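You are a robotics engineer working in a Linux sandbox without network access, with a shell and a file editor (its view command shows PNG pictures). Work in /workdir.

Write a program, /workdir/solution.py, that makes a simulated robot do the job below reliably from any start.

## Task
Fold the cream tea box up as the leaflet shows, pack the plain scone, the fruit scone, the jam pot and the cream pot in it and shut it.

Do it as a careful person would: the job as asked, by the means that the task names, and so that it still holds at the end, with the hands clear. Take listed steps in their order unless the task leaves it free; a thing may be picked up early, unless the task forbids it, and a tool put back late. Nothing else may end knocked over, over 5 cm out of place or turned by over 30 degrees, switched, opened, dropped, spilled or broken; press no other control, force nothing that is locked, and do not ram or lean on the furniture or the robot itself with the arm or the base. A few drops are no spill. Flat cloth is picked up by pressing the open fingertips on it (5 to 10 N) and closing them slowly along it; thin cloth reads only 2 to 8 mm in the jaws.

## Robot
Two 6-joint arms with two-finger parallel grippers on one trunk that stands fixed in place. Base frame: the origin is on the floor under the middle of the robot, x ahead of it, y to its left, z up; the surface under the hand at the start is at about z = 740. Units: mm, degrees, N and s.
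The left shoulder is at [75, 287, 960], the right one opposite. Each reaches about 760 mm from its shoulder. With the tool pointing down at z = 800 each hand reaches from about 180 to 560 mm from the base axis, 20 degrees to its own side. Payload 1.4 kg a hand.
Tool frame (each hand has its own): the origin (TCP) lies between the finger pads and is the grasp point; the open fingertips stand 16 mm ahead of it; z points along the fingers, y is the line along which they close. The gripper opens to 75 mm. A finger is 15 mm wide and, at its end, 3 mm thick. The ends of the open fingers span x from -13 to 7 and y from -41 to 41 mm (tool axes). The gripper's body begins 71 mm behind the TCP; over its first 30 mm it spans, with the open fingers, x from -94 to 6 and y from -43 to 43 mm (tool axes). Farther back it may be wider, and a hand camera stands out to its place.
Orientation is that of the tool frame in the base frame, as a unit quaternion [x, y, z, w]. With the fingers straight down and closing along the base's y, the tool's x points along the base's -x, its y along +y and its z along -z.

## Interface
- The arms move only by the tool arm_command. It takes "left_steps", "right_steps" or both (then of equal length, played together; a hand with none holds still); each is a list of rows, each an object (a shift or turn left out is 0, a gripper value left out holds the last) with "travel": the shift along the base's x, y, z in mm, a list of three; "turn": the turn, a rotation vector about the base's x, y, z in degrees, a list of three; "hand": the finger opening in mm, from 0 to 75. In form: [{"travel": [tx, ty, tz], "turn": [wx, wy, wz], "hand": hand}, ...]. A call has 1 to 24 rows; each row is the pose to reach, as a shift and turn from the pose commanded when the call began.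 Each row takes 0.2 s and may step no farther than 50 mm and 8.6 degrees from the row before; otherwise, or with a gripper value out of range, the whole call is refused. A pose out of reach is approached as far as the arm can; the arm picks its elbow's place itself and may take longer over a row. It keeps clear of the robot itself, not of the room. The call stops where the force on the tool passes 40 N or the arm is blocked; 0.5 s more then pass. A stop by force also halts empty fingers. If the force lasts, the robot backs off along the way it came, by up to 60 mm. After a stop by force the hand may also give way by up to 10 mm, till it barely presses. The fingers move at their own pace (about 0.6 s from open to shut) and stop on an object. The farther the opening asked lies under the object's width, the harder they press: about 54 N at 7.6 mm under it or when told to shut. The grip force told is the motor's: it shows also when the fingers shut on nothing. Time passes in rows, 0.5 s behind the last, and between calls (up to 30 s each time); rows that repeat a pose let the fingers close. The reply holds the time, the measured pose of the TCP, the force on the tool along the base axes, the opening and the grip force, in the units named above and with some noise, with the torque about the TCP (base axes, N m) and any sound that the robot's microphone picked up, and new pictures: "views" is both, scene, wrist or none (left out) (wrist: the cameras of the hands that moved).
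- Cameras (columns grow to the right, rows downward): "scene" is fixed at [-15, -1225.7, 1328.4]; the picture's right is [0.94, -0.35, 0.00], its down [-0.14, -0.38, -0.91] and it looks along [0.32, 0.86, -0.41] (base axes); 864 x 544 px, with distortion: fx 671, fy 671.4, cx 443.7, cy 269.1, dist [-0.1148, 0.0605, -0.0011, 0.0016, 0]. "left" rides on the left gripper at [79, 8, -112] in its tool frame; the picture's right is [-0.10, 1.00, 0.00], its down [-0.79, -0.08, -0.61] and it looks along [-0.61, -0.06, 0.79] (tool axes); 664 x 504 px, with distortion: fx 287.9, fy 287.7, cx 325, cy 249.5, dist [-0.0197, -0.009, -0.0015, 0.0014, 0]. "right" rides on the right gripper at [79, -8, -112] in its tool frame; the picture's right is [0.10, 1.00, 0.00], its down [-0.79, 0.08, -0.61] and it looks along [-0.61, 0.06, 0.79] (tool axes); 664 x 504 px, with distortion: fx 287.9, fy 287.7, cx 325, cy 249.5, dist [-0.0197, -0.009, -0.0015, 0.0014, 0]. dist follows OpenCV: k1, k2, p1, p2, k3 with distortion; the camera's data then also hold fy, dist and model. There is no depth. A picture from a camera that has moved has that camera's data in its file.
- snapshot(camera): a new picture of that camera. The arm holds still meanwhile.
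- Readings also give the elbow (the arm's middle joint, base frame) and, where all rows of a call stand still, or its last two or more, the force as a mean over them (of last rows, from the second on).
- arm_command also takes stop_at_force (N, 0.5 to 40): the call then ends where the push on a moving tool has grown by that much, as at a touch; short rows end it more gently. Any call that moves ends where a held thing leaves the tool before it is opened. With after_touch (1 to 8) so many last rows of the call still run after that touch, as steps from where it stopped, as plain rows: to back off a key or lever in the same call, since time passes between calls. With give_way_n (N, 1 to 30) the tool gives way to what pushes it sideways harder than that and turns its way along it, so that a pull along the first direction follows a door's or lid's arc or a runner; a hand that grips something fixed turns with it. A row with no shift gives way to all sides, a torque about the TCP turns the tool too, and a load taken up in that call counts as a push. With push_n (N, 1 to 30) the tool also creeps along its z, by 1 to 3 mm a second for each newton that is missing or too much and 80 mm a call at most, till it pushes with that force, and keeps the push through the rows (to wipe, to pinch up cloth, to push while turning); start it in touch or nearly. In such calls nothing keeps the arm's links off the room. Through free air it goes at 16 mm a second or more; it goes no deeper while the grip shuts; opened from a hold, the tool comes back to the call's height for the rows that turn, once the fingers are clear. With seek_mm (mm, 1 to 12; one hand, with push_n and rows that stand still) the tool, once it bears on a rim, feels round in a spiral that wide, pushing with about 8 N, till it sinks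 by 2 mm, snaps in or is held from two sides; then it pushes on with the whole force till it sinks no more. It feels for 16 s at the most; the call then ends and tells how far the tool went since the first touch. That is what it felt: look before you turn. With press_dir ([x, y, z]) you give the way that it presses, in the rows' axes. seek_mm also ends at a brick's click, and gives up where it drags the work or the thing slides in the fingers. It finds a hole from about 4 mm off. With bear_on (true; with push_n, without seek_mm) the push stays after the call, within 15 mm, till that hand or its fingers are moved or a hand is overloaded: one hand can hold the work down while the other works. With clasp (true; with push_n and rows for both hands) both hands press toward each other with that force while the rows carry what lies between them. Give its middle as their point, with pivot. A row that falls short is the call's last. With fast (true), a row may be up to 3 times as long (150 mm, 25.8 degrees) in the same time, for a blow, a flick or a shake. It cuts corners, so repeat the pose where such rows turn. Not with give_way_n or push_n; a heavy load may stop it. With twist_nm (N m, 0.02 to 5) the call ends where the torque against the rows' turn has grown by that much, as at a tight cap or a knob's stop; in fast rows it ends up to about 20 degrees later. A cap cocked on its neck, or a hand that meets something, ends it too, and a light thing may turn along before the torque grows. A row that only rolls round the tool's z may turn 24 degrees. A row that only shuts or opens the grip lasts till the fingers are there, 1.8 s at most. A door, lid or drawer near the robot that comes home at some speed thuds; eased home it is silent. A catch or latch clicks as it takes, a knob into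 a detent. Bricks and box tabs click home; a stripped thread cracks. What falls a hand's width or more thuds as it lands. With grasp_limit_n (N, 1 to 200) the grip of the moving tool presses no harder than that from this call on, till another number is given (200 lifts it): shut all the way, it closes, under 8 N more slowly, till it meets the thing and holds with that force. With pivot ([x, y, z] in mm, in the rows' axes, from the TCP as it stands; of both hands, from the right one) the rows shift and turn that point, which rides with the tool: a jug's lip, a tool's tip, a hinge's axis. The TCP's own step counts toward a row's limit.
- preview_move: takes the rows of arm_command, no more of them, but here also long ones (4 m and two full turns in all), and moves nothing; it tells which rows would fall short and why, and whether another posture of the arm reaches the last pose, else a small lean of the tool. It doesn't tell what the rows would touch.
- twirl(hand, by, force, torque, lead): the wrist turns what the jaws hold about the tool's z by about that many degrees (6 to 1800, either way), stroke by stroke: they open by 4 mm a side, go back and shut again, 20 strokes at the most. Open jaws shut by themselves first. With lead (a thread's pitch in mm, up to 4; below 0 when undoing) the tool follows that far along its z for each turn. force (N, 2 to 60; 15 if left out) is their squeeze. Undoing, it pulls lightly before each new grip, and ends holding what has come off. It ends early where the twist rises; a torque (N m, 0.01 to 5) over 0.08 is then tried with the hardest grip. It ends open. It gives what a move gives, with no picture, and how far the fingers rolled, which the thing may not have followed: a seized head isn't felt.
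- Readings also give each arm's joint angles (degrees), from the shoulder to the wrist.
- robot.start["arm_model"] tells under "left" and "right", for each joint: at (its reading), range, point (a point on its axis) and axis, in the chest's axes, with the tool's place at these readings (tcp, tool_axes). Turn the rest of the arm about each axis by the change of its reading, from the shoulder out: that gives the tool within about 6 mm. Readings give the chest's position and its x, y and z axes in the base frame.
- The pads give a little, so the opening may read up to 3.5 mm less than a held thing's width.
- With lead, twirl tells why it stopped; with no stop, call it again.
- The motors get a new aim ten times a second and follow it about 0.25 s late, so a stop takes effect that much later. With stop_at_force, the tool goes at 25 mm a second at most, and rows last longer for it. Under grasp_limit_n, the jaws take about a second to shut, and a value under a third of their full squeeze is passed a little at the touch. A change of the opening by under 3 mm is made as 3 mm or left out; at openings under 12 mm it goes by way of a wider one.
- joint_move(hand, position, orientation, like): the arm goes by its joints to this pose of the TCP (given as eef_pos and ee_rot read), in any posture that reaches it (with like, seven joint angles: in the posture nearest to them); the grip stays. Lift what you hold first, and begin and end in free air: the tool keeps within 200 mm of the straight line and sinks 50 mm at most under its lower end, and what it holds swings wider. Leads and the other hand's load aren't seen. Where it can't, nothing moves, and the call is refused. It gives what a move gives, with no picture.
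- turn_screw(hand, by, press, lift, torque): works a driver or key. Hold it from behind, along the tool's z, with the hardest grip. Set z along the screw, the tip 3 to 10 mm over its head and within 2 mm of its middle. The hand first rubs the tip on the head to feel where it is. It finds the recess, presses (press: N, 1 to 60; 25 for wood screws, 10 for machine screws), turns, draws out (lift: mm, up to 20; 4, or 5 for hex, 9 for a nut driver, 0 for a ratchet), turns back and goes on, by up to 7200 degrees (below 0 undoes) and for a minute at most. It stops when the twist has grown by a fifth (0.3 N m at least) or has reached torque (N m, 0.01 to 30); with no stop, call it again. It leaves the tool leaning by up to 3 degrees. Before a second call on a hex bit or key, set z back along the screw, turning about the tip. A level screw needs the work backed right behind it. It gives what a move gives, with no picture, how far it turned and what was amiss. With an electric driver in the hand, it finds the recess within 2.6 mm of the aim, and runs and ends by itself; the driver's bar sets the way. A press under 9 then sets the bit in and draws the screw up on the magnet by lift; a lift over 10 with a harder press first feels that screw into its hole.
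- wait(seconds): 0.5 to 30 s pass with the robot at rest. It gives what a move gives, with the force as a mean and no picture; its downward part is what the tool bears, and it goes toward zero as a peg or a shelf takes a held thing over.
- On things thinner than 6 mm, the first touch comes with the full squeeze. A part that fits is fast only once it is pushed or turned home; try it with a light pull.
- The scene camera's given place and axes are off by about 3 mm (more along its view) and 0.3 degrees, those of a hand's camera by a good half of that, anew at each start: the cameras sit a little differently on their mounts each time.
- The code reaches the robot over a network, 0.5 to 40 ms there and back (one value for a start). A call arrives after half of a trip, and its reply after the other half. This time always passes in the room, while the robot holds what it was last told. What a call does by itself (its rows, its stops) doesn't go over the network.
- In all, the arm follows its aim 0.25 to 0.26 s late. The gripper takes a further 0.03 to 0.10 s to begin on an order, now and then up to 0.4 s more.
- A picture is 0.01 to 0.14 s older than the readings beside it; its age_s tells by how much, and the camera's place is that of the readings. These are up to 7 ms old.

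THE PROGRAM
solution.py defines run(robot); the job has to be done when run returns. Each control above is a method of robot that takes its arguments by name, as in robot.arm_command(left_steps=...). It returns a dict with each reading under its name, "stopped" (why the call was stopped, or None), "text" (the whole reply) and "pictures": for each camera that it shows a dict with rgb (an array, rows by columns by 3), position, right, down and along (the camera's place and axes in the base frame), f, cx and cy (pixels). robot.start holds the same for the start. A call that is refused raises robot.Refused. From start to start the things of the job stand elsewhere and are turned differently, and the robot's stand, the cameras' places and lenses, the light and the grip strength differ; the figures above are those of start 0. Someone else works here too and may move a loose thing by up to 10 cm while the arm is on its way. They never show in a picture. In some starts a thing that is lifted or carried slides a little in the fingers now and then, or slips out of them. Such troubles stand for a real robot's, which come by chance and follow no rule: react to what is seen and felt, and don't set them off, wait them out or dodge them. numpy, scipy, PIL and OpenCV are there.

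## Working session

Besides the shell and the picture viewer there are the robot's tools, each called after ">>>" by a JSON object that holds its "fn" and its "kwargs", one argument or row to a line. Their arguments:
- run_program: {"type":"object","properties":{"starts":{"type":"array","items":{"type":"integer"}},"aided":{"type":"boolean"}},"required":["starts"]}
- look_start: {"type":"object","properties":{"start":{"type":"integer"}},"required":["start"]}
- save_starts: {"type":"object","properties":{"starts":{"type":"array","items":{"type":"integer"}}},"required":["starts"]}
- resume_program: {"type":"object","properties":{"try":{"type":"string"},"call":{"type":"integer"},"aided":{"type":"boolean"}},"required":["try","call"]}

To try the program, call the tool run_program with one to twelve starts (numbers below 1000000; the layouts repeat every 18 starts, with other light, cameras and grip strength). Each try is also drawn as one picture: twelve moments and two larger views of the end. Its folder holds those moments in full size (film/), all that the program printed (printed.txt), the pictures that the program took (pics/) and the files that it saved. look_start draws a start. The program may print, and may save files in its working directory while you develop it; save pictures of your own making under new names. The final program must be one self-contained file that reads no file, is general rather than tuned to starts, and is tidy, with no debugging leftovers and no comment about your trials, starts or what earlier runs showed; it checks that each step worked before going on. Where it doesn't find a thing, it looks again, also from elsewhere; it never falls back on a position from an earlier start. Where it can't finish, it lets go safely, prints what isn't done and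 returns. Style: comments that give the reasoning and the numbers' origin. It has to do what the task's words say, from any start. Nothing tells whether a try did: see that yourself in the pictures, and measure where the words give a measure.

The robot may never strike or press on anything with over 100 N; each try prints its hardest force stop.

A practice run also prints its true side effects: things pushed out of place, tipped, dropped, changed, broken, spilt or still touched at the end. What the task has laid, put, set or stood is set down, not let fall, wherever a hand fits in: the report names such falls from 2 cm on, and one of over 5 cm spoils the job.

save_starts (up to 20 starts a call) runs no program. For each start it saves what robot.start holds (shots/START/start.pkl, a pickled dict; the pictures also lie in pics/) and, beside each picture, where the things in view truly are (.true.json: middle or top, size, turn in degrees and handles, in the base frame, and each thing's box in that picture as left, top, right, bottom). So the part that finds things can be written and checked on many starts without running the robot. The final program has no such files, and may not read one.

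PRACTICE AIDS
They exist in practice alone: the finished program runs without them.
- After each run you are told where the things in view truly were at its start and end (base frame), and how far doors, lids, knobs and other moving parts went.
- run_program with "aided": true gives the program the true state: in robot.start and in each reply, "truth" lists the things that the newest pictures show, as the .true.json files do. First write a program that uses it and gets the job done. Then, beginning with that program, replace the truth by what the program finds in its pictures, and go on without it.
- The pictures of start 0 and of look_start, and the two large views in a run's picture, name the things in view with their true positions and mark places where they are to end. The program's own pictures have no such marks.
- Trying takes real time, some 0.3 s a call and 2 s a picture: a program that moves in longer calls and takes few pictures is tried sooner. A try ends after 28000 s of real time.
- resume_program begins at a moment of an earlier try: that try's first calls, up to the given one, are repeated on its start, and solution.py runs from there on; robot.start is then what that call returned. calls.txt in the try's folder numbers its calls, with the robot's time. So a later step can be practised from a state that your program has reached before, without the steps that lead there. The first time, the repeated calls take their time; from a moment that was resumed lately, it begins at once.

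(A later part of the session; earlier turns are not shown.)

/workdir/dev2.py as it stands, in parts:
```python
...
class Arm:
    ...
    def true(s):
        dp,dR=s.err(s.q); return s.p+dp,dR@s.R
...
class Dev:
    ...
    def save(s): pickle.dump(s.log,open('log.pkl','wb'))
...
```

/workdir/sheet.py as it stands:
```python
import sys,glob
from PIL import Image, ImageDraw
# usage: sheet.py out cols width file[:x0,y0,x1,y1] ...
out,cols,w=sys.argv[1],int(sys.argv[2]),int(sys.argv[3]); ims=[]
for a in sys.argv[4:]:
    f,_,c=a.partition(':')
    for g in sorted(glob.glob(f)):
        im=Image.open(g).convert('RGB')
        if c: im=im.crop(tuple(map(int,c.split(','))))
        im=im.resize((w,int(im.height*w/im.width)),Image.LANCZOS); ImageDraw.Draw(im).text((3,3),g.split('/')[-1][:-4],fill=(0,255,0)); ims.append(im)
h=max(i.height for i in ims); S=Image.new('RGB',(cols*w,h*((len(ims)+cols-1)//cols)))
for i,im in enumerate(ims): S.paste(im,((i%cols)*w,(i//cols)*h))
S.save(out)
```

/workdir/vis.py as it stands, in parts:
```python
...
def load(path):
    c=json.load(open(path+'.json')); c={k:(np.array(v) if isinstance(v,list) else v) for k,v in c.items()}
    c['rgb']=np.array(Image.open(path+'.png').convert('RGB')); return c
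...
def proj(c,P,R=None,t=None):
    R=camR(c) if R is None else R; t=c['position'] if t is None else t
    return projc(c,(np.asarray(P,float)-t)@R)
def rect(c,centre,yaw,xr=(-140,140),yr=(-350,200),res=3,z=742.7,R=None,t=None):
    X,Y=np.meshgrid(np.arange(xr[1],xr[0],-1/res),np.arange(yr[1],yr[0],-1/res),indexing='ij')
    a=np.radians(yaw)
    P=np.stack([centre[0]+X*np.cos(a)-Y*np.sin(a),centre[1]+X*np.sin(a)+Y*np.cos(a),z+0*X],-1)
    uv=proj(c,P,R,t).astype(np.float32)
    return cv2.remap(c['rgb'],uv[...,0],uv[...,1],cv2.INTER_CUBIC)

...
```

View /tmp/s.png

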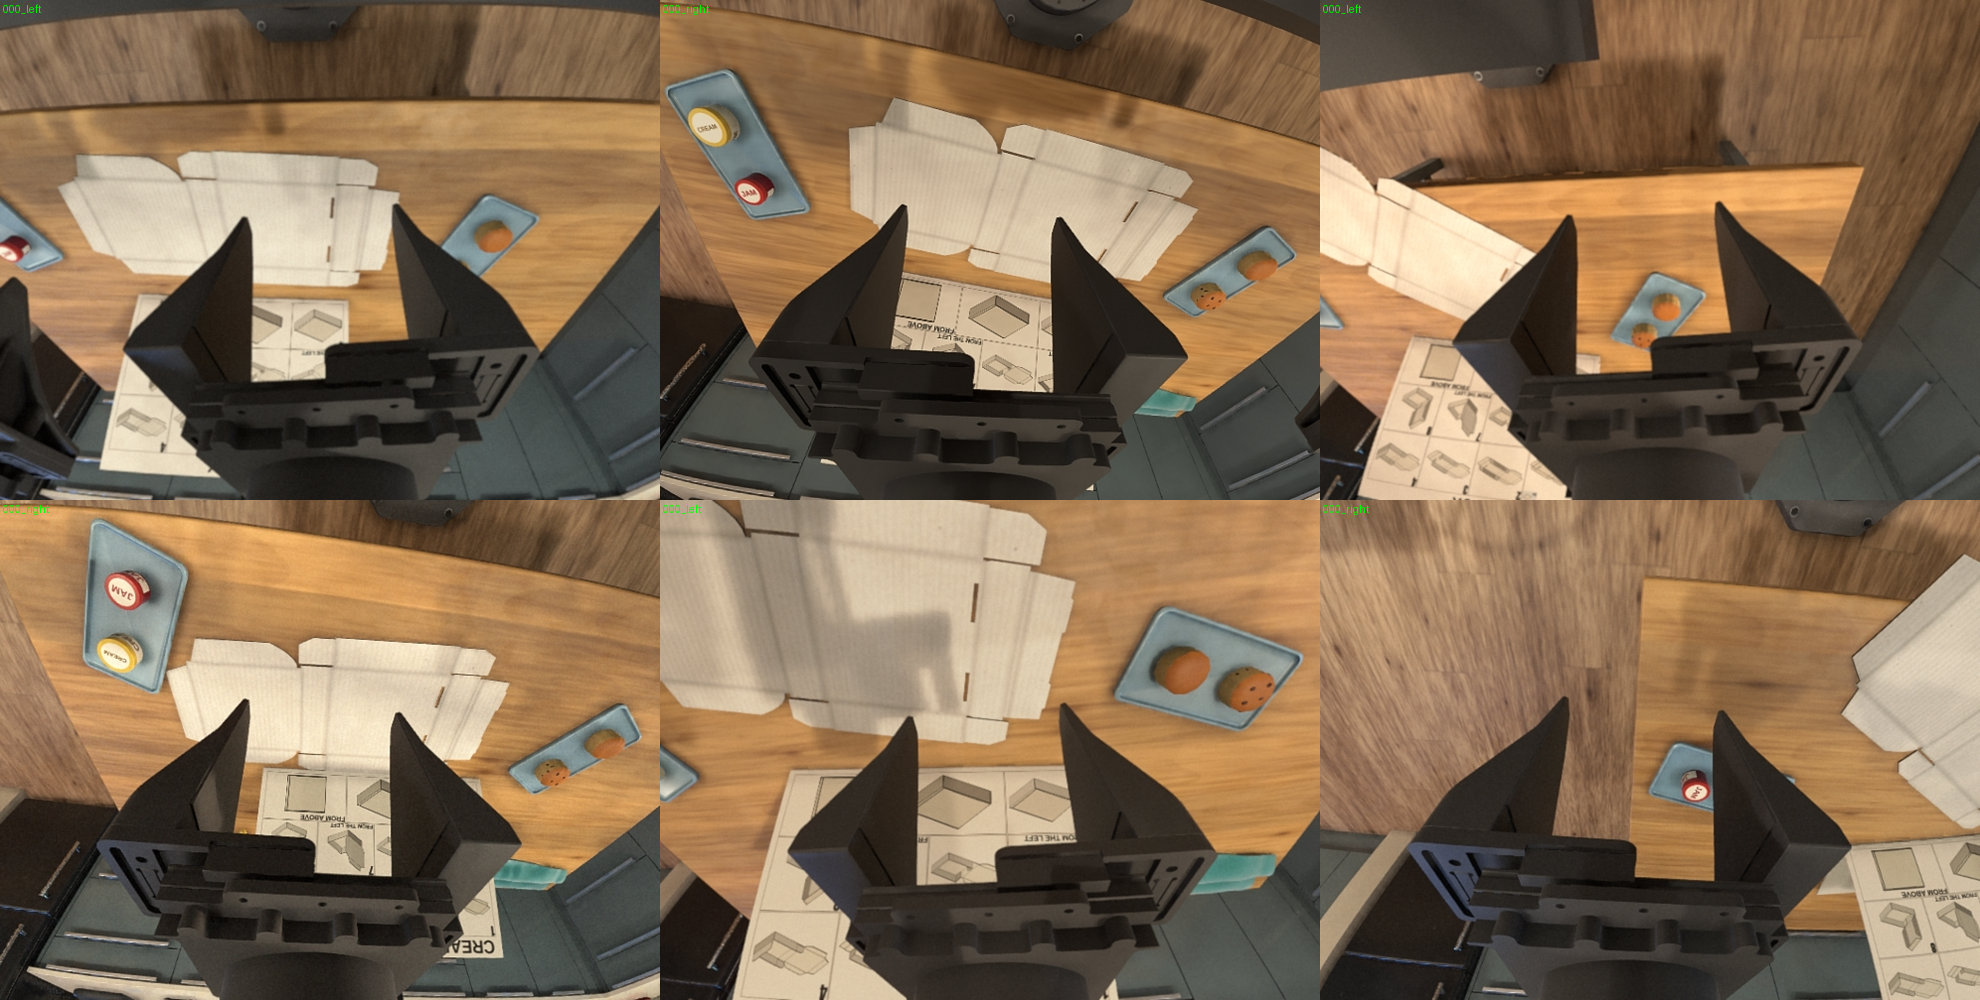

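```bash
cd /workdir; ls runs/05[1-9]*/pics/*.png runs/06*/pics/*.png runs/070*/pics/*.png | tr '\n' ' '; python3 sheet.py /tmp/s.png 3 660 'runs/056_start0/pics/*.png' 'runs/061_start0/pics/*.png' 'runs/062_start0/pics/*.png' 'runs/065_start0/pics/*.png' 'runs/070_start0/pics/*.png'
```

```text
runs/051_start0/pics/134_scene.png runs/056_start0/pics/156_scene.png runs/057_start0/pics/154_scene.png runs/057_start0/pics/155_left.png runs/059_start0/pics/161_scene.png runs/059_start0/pics/162_left.png runs/060_start0/pics/155_scene.png runs/060_start0/pics/156_left.png runs/061_start0/pics/246_scene.png runs/061_start0/pics/258_scene.png runs/062_start0/pics/293_scene.png runs/062_start0/pics/302_scene.png runs/062_start0/pics/304_scene.png runs/063_start0/pics/295_scene.png runs/064_start0/pics/308_scene.png runs/064_start0/pics/310_scene.png runs/065_start0/pics/357_scene.png runs/065_start0/pics/358_left.png runs/066_start0/pics/374_scene.png runs/066_start0/pics/378_scene.png runs/066_start0/pics/379_right.png runs/070_start0/pics/346_scene.png runs/070_start0/pics/347_left.png runs/070_start0/pics/356_scene.png runs/070_start0/pics/357_left.png 
```

View /tmp/s.png

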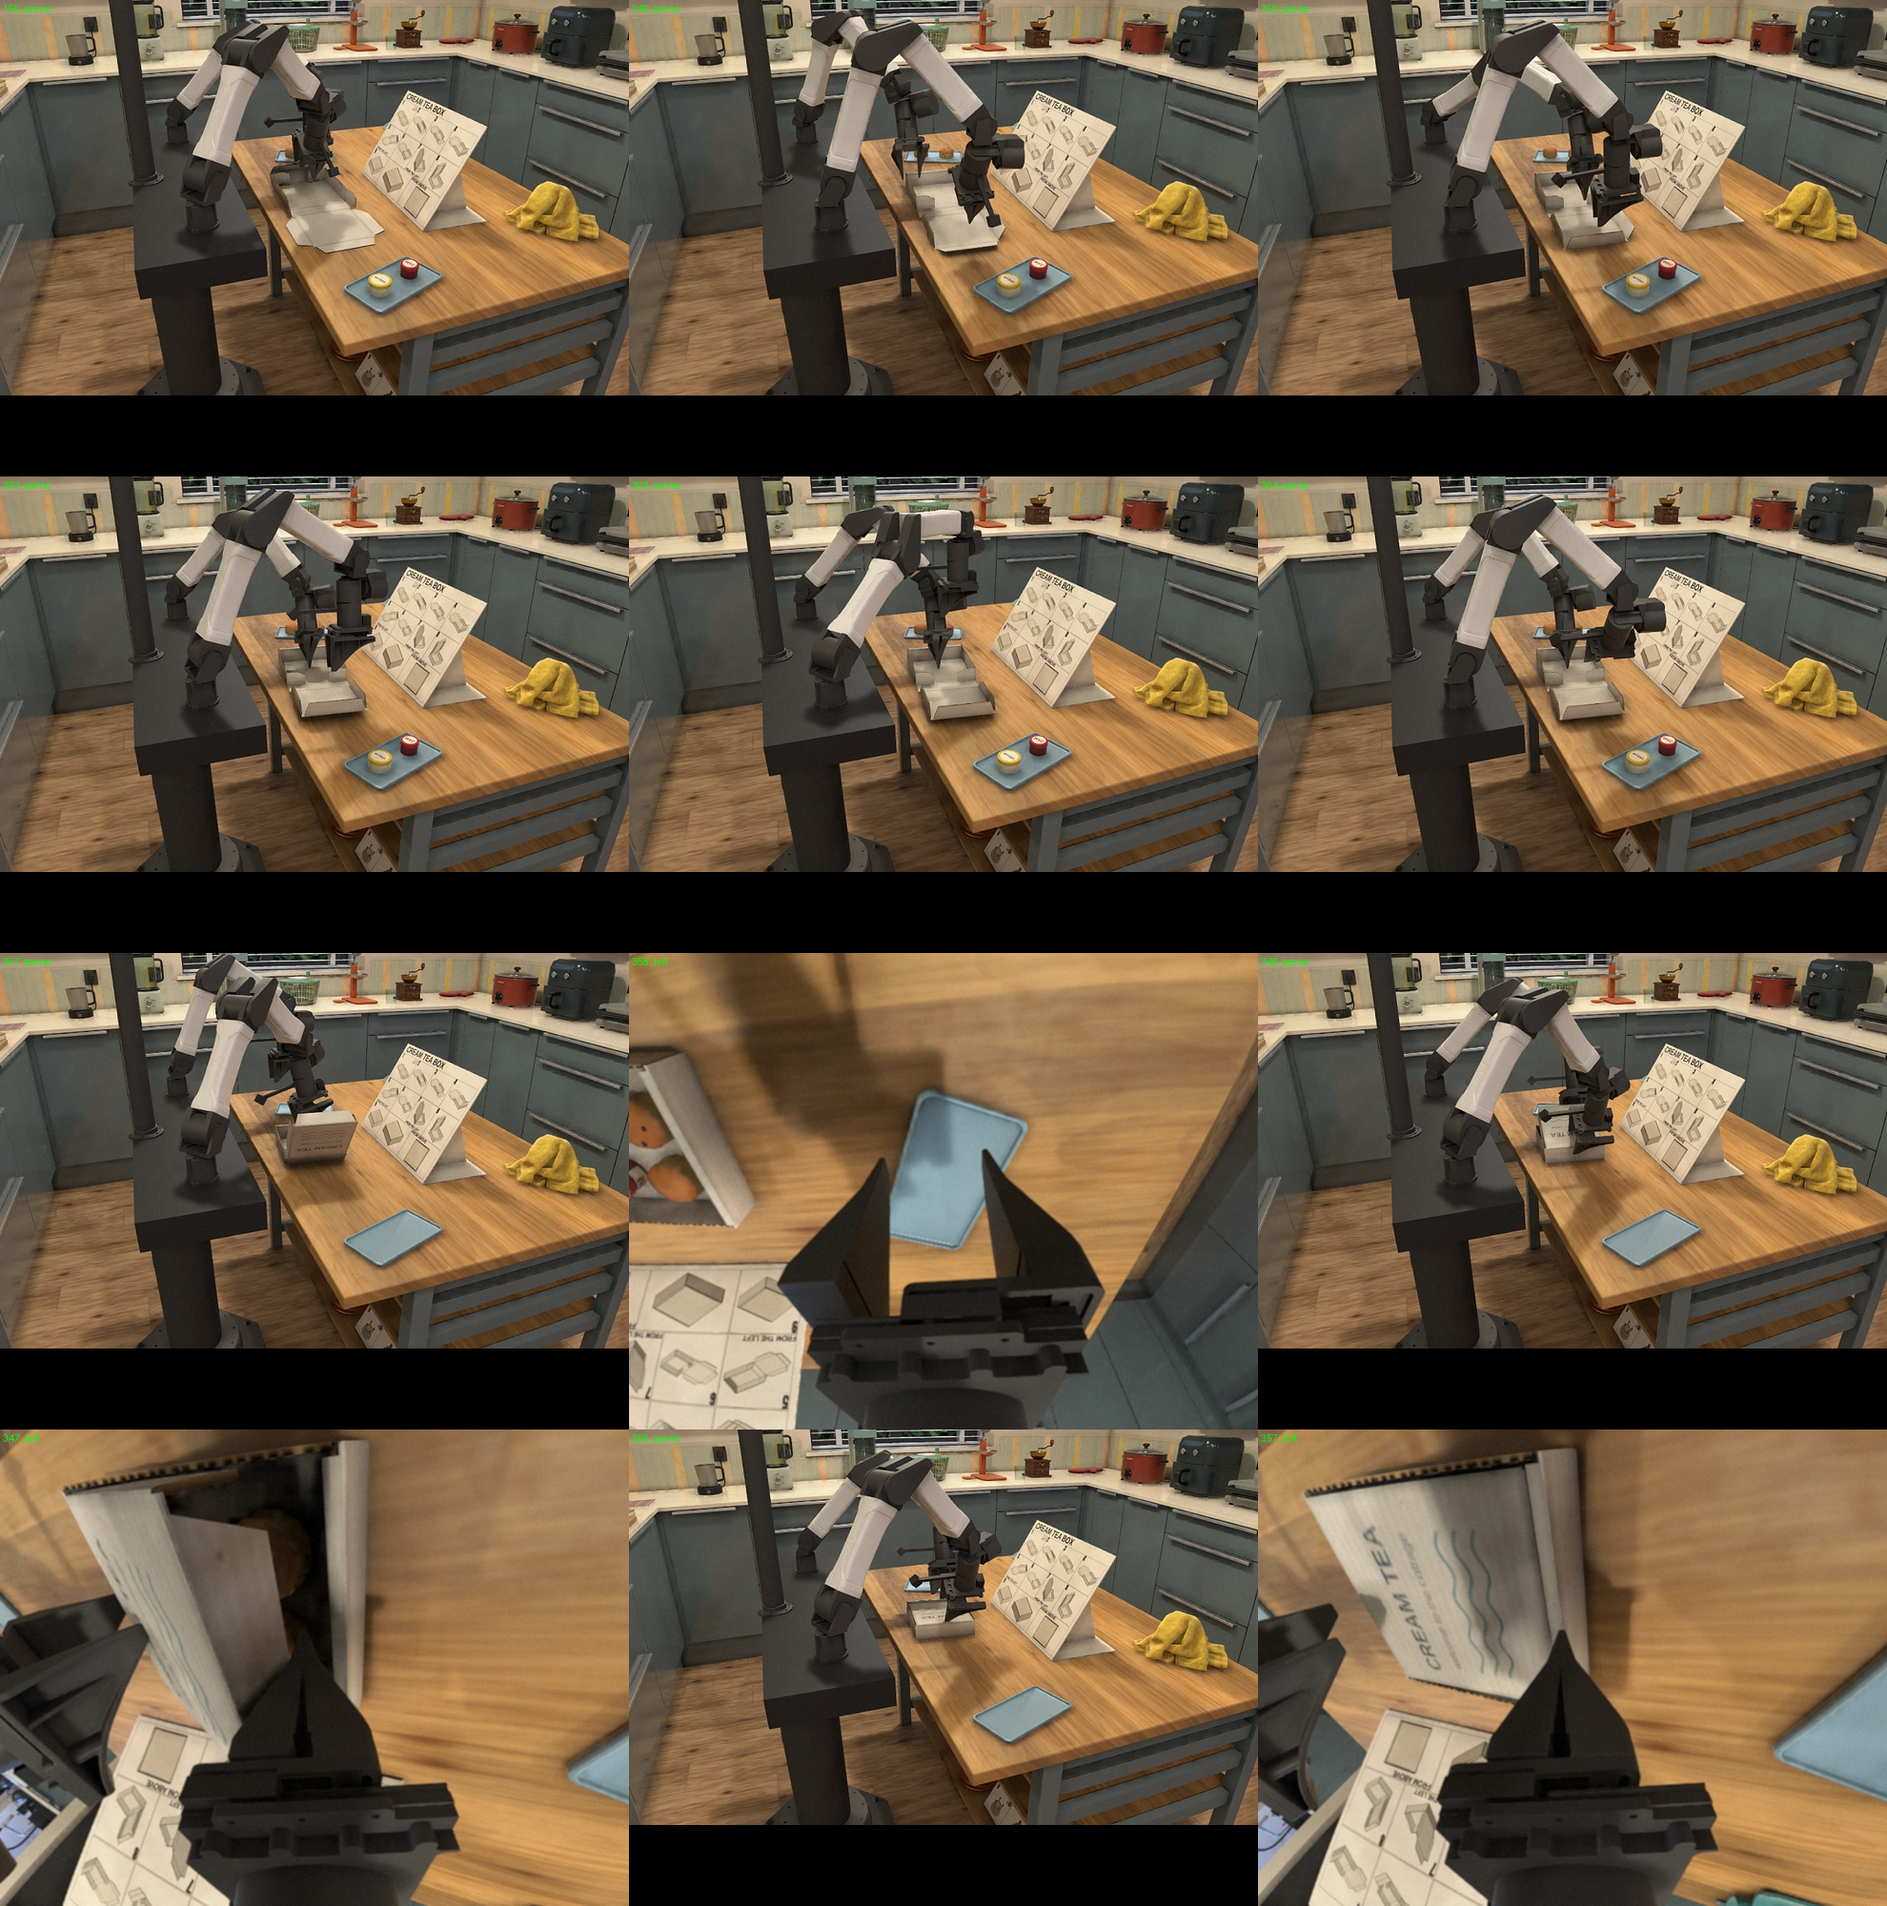

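```bash
cd /workdir; cat > /tmp/col.py <<'E'
import sys; sys.path.insert(0,'/workdir')
from vis import *
import pickle
np.set_printoptions(suppress=True,linewidth=200,precision=2)
for s in range(18):
    T=json.load(open(f'shots/{s}/pics/000_scene.true.json'))['things']; b=[t for t in T if t['name']=='cream tea box']
    if not b:
        b=[t for c in ('left','right') for t in json.load(open(f'shots/{s}/pics/000_{c}.true.json'))['things'] if t['name']=='cream tea box']
    b=b[0]; out=[]
    for cam in ('scene','left','right'):
        c=load(f'shots/{s}/pics/000_{cam}')
        im=rect(c,b['centre'],b['yaw']-180,xr=(-150,150),yr=(-360,220),res=0.5).reshape(-1,3).astype(float)
        im=im[im.max(1)>60]
        if len(im)<500: out.append(' '*50); continue
        q=im[:,2]/im[:,0]; w=im[(q>0.65)&(q<1.15)&(im[:,0]>90)]; t=im[q<0.6]
        f=lambda a:(f"{np.median(a[:,0]):3.0f} g{np.median(a[:,1]/a[:,0]):.2f} b{np.median(a[:,2]/a[:,0]):.2f}" if len(a)>50 else ' '*15)
        out.append(f"W {f(w)} T {f(t)} D {np.median(c['rgb'][400:440,280:380].reshape(-1,3),0) if cam!='scene' else ''}")
    print(s,' | '.join(out))
E
python3 /tmp/col.py; python3 sheet.py /tmp/s.png 2 900 'runs/060_start0/pics/156_left.png' 'runs/066_start0/pics/379_right.png'
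```

```text
0 W 226 g0.92 b0.79 T 181 g0.74 b0.46 D  | W 222 g0.95 b0.85 T 178 g0.76 b0.51 D [40. 37. 34.] | W 209 g0.91 b0.77 T 163 g0.72 b0.44 D [35. 30. 25.]
1 W 208 g0.89 b0.76 T 190 g0.71 b0.43 D  | W 201 g0.93 b0.82 T 182 g0.75 b0.49 D [52. 48. 44.] | W 206 g0.88 b0.74 T 172 g0.71 b0.44 D [54. 46. 39.]
2 W 221 g0.91 b0.80 T 184 g0.73 b0.46 D  | W 254 g0.91 b0.77 T 213 g0.71 b0.45 D [50. 43. 37.] | W 245 g0.90 b0.79 T 204 g0.72 b0.47 D [50. 44. 40.]
3 W 206 g0.94 b0.82 T 181 g0.77 b0.50 D  | W 227 g0.93 b0.79 T 183 g0.75 b0.47 D [60. 56. 48.] | W 186 g0.96 b0.84 T 173 g0.79 b0.51 D [47. 45. 40.]
4 W 165 g0.99 b0.87 T 140 g0.82 b0.56 D  | W 199 g0.90 b0.73 T 159 g0.72 b0.43 D [37. 32. 27.] | W 206 g0.94 b0.80 T 163 g0.74 b0.44 D [49. 46. 40.]
5 W 253 g0.96 b0.85 T 197 g0.76 b0.50 D  | W 241 g0.89 b0.76 T 181 g0.69 b0.41 D [47. 40. 33.] | W 231 g0.92 b0.80 T 175 g0.73 b0.46 D [61. 56. 50.]
6 W 225 g0.89 b0.78 T 192 g0.73 b0.50 D  | W 252 g0.92 b0.80 T 208 g0.72 b0.46 D [71. 62. 57.] | W 203 g0.97 b0.89 T 171 g0.79 b0.57 D [54. 51. 49.]
7 W 188 g0.91 b0.80 T 174 g0.74 b0.48 D  | W 192 g0.90 b0.77 T 182 g0.73 b0.46 D [53. 46. 39.] | W 201 g0.92 b0.81 T 191 g0.76 b0.49 D [55. 50. 46.]
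8 W 232 g0.92 b0.84 T 212 g0.73 b0.47 D  | W 241 g0.91 b0.81 T 206 g0.72 b0.44 D [45. 41. 36.] | W 209 g0.96 b0.89 T 185 g0.78 b0.53 D [44. 43. 42.]
9 W 189 g0.91 b0.81 T 154 g0.74 b0.49 D  | W 195 g0.95 b0.85 T 159 g0.75 b0.50 D [48. 45. 42.] | W 210 g0.89 b0.77 T 167 g0.70 b0.43 D [50. 44. 39.]
10 W 225 g0.93 b0.80 T 203 g0.76 b0.48 D  | W 249 g0.95 b0.82 T 194 g0.76 b0.48 D [69. 65. 58.] | W 216 g0.93 b0.81 T 177 g0.74 b0.45 D [62. 56. 50.]
11 W 192 g0.87 b0.74 T 156 g0.70 b0.43 D  | W 204 g0.91 b0.79 T 166 g0.73 b0.47 D [52. 48. 42.] | W 203 g0.93 b0.83 T 173 g0.75 b0.48 D [52. 48. 43.]
12 W 211 g0.95 b0.86 T 193 g0.79 b0.57 D  | W 170 g0.93 b0.81 T 135 g0.75 b0.49 D [32. 28. 24.] | W 171 g0.89 b0.77 T 144 g0.71 b0.43 D [41. 36. 31.]
13 W 243 g0.93 b0.80 T 209 g0.77 b0.52 D  | W 229 g0.90 b0.76 T 201 g0.73 b0.49 D [47. 41. 35.] | W 222 g0.90 b0.76 T 176 g0.72 b0.44 D [59. 53. 46.]
14 W 233 g0.91 b0.77 T 188 g0.75 b0.50 D  | W 217 g0.91 b0.77 T 177 g0.72 b0.43 D [53. 47. 41.] | W 220 g0.90 b0.77 T 173 g0.73 b0.46 D [60. 53. 46.]
15 W 202 g0.95 b0.83 T 180 g0.77 b0.52 D  | W 213 g0.90 b0.76 T 180 g0.73 b0.46 D [53. 47. 41.] | W 235 g0.88 b0.74 T 168 g0.72 b0.47 D [59. 51. 43.]
16 W 219 g0.94 b0.87 T 189 g0.77 b0.54 D  | W 247 g0.95 b0.85 T 222 g0.75 b0.49 D [67.5 63.  57. ] | W 214 g0.87 b0.77 T 181 g0.69 b0.44 D [52. 44. 39.]
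17 W 243 g0.91 b0.78 T 210 g0.72 b0.49 D  | W 255 g1.00 b0.94 T 230 g0.77 b0.51 D [73. 69. 63.] | W 243 g0.94 b0.82 T 192 g0.75 b0.46 D [64. 58. 51.]
```

View /tmp/s.png

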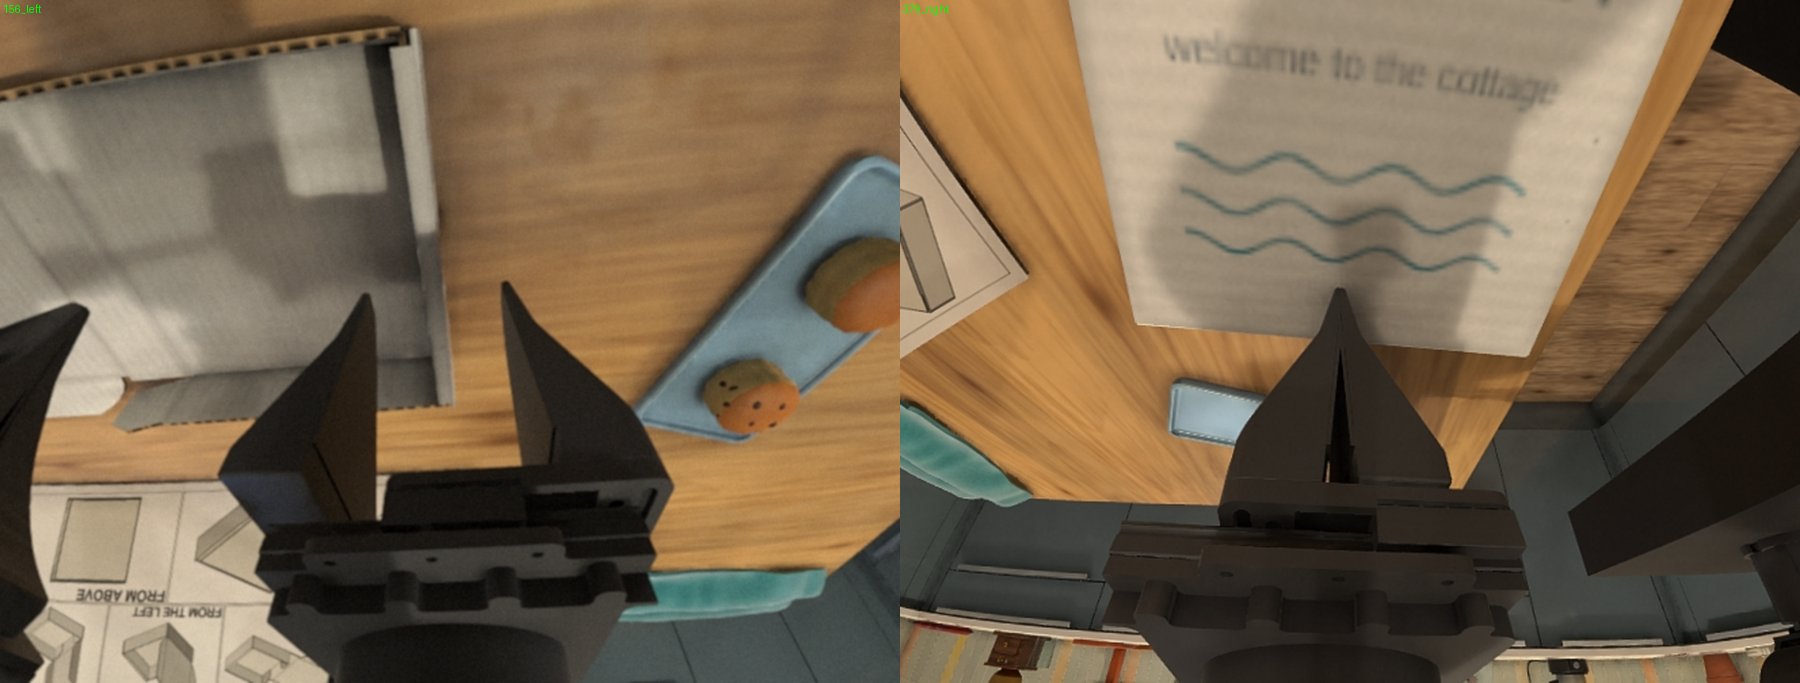

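```bash
cd /workdir; cat > /tmp/tip.py <<'E'
import sys; sys.path.insert(0,'/workdir')
from vis import *
import pickle
np.set_printoptions(suppress=True,linewidth=200,precision=2)
tiles=[]
for s in range(18):
    st=pickle.load(open(f'shots/{s}/start.pkl','rb'))
    row=[]
    for h in('left','right'):
        c=st['pictures'][h]; Rt=Rot.from_quat(st[h+'_ee_rot']).as_matrix(); p=np.array(st[h+'_eef_pos'])
        if s<6: print(s,h,(c['position']-p)@Rt,c['along']@Rt,c['right']@Rt,c['f'],c['cx'],c['cy'],st[h+'_width'])
        for sg in(-1,1):
            pts=np.array([[7,sg*37.5,16],[7,sg*40.5,16],[-6,sg*37.5,16],[-6,sg*40.5,16],[7,sg*37.5,0],[7,sg*44.5,-6]])
            uv=proj(c,p+pts@Rt.T); o=uv[0].round().astype(int)-[20,16]; K=5
            t=cv2.resize(c['rgb'][o[1]:o[1]+44,o[0]:o[0]+40],None,fx=K,fy=K,interpolation=cv2.INTER_CUBIC)
            for i,q in enumerate(uv): cv2.circle(t,tuple(((q-o+.5)*K).astype(int)),2,(0,255,0) if i<2 else (255,0,0),-1)
            row.append(t)
    tiles.append(np.hstack(row))
Image.fromarray(np.vstack([np.hstack(tiles[i:i+2]) for i in range(0,10,2)])).save('/tmp/s.png')
E
python3 /tmp/tip.py
```

```text
0 left [  78.61    8.01 -113.64] [-0.61 -0.06  0.79] [-0.1  1.  -0. ] 287.9 325.0 249.5 75.1
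0 right [  79.59   -6.87 -111.9 ] [-0.61  0.06  0.79] [0.1 1.  0. ] 287.9 325.0 249.5 75.1
1 left [  79.67    7.14 -113.19] [-0.61 -0.06  0.79] [-0.1  1.  -0. ] 287.9 325.0 249.5 75.1
1 right [  78.52   -8.4  -111.43] [-0.61  0.06  0.79] [ 0.1  1.  -0. ] 287.9 325.0 249.5 75.1
2 left [  79.33    7.73 -113.37] [-0.61 -0.06  0.79] [-0.1  1.  -0. ] 287.9 325.0 249.5 75.0
2 right [  79.26   -7.98 -112.09] [-0.61  0.06  0.79] [0.1 1.  0. ] 287.9 325.0 249.5 75.0
3 left [  78.26    7.84 -113.51] [-0.61 -0.06  0.79] [-0.1  1.   0. ] 287.9 325.0 249.5 75.0
3 right [  78.57   -7.46 -111.72] [-0.61  0.06  0.79] [ 0.1  1.  -0. ] 287.9 325.0 249.5 75.0
4 left [  78.86    7.43 -113.07] [-0.61 -0.06  0.79] [-0.1  1.  -0. ] 287.9 325.0 249.5 75.0
4 right [  78.49   -7.54 -112.13] [-0.61  0.06  0.79] [ 0.1  1.  -0. ] 287.9 325.0 249.5 75.0
5 left [  78.74    7.87 -113.73] [-0.61 -0.06  0.79] [-0.1  1.  -0. ] 287.9 325.0 249.5 75.0
5 right [  79.02   -7.08 -111.96] [-0.61  0.06  0.79] [ 0.1  1.  -0. ] 287.9 325.0 249.5 75.0
```

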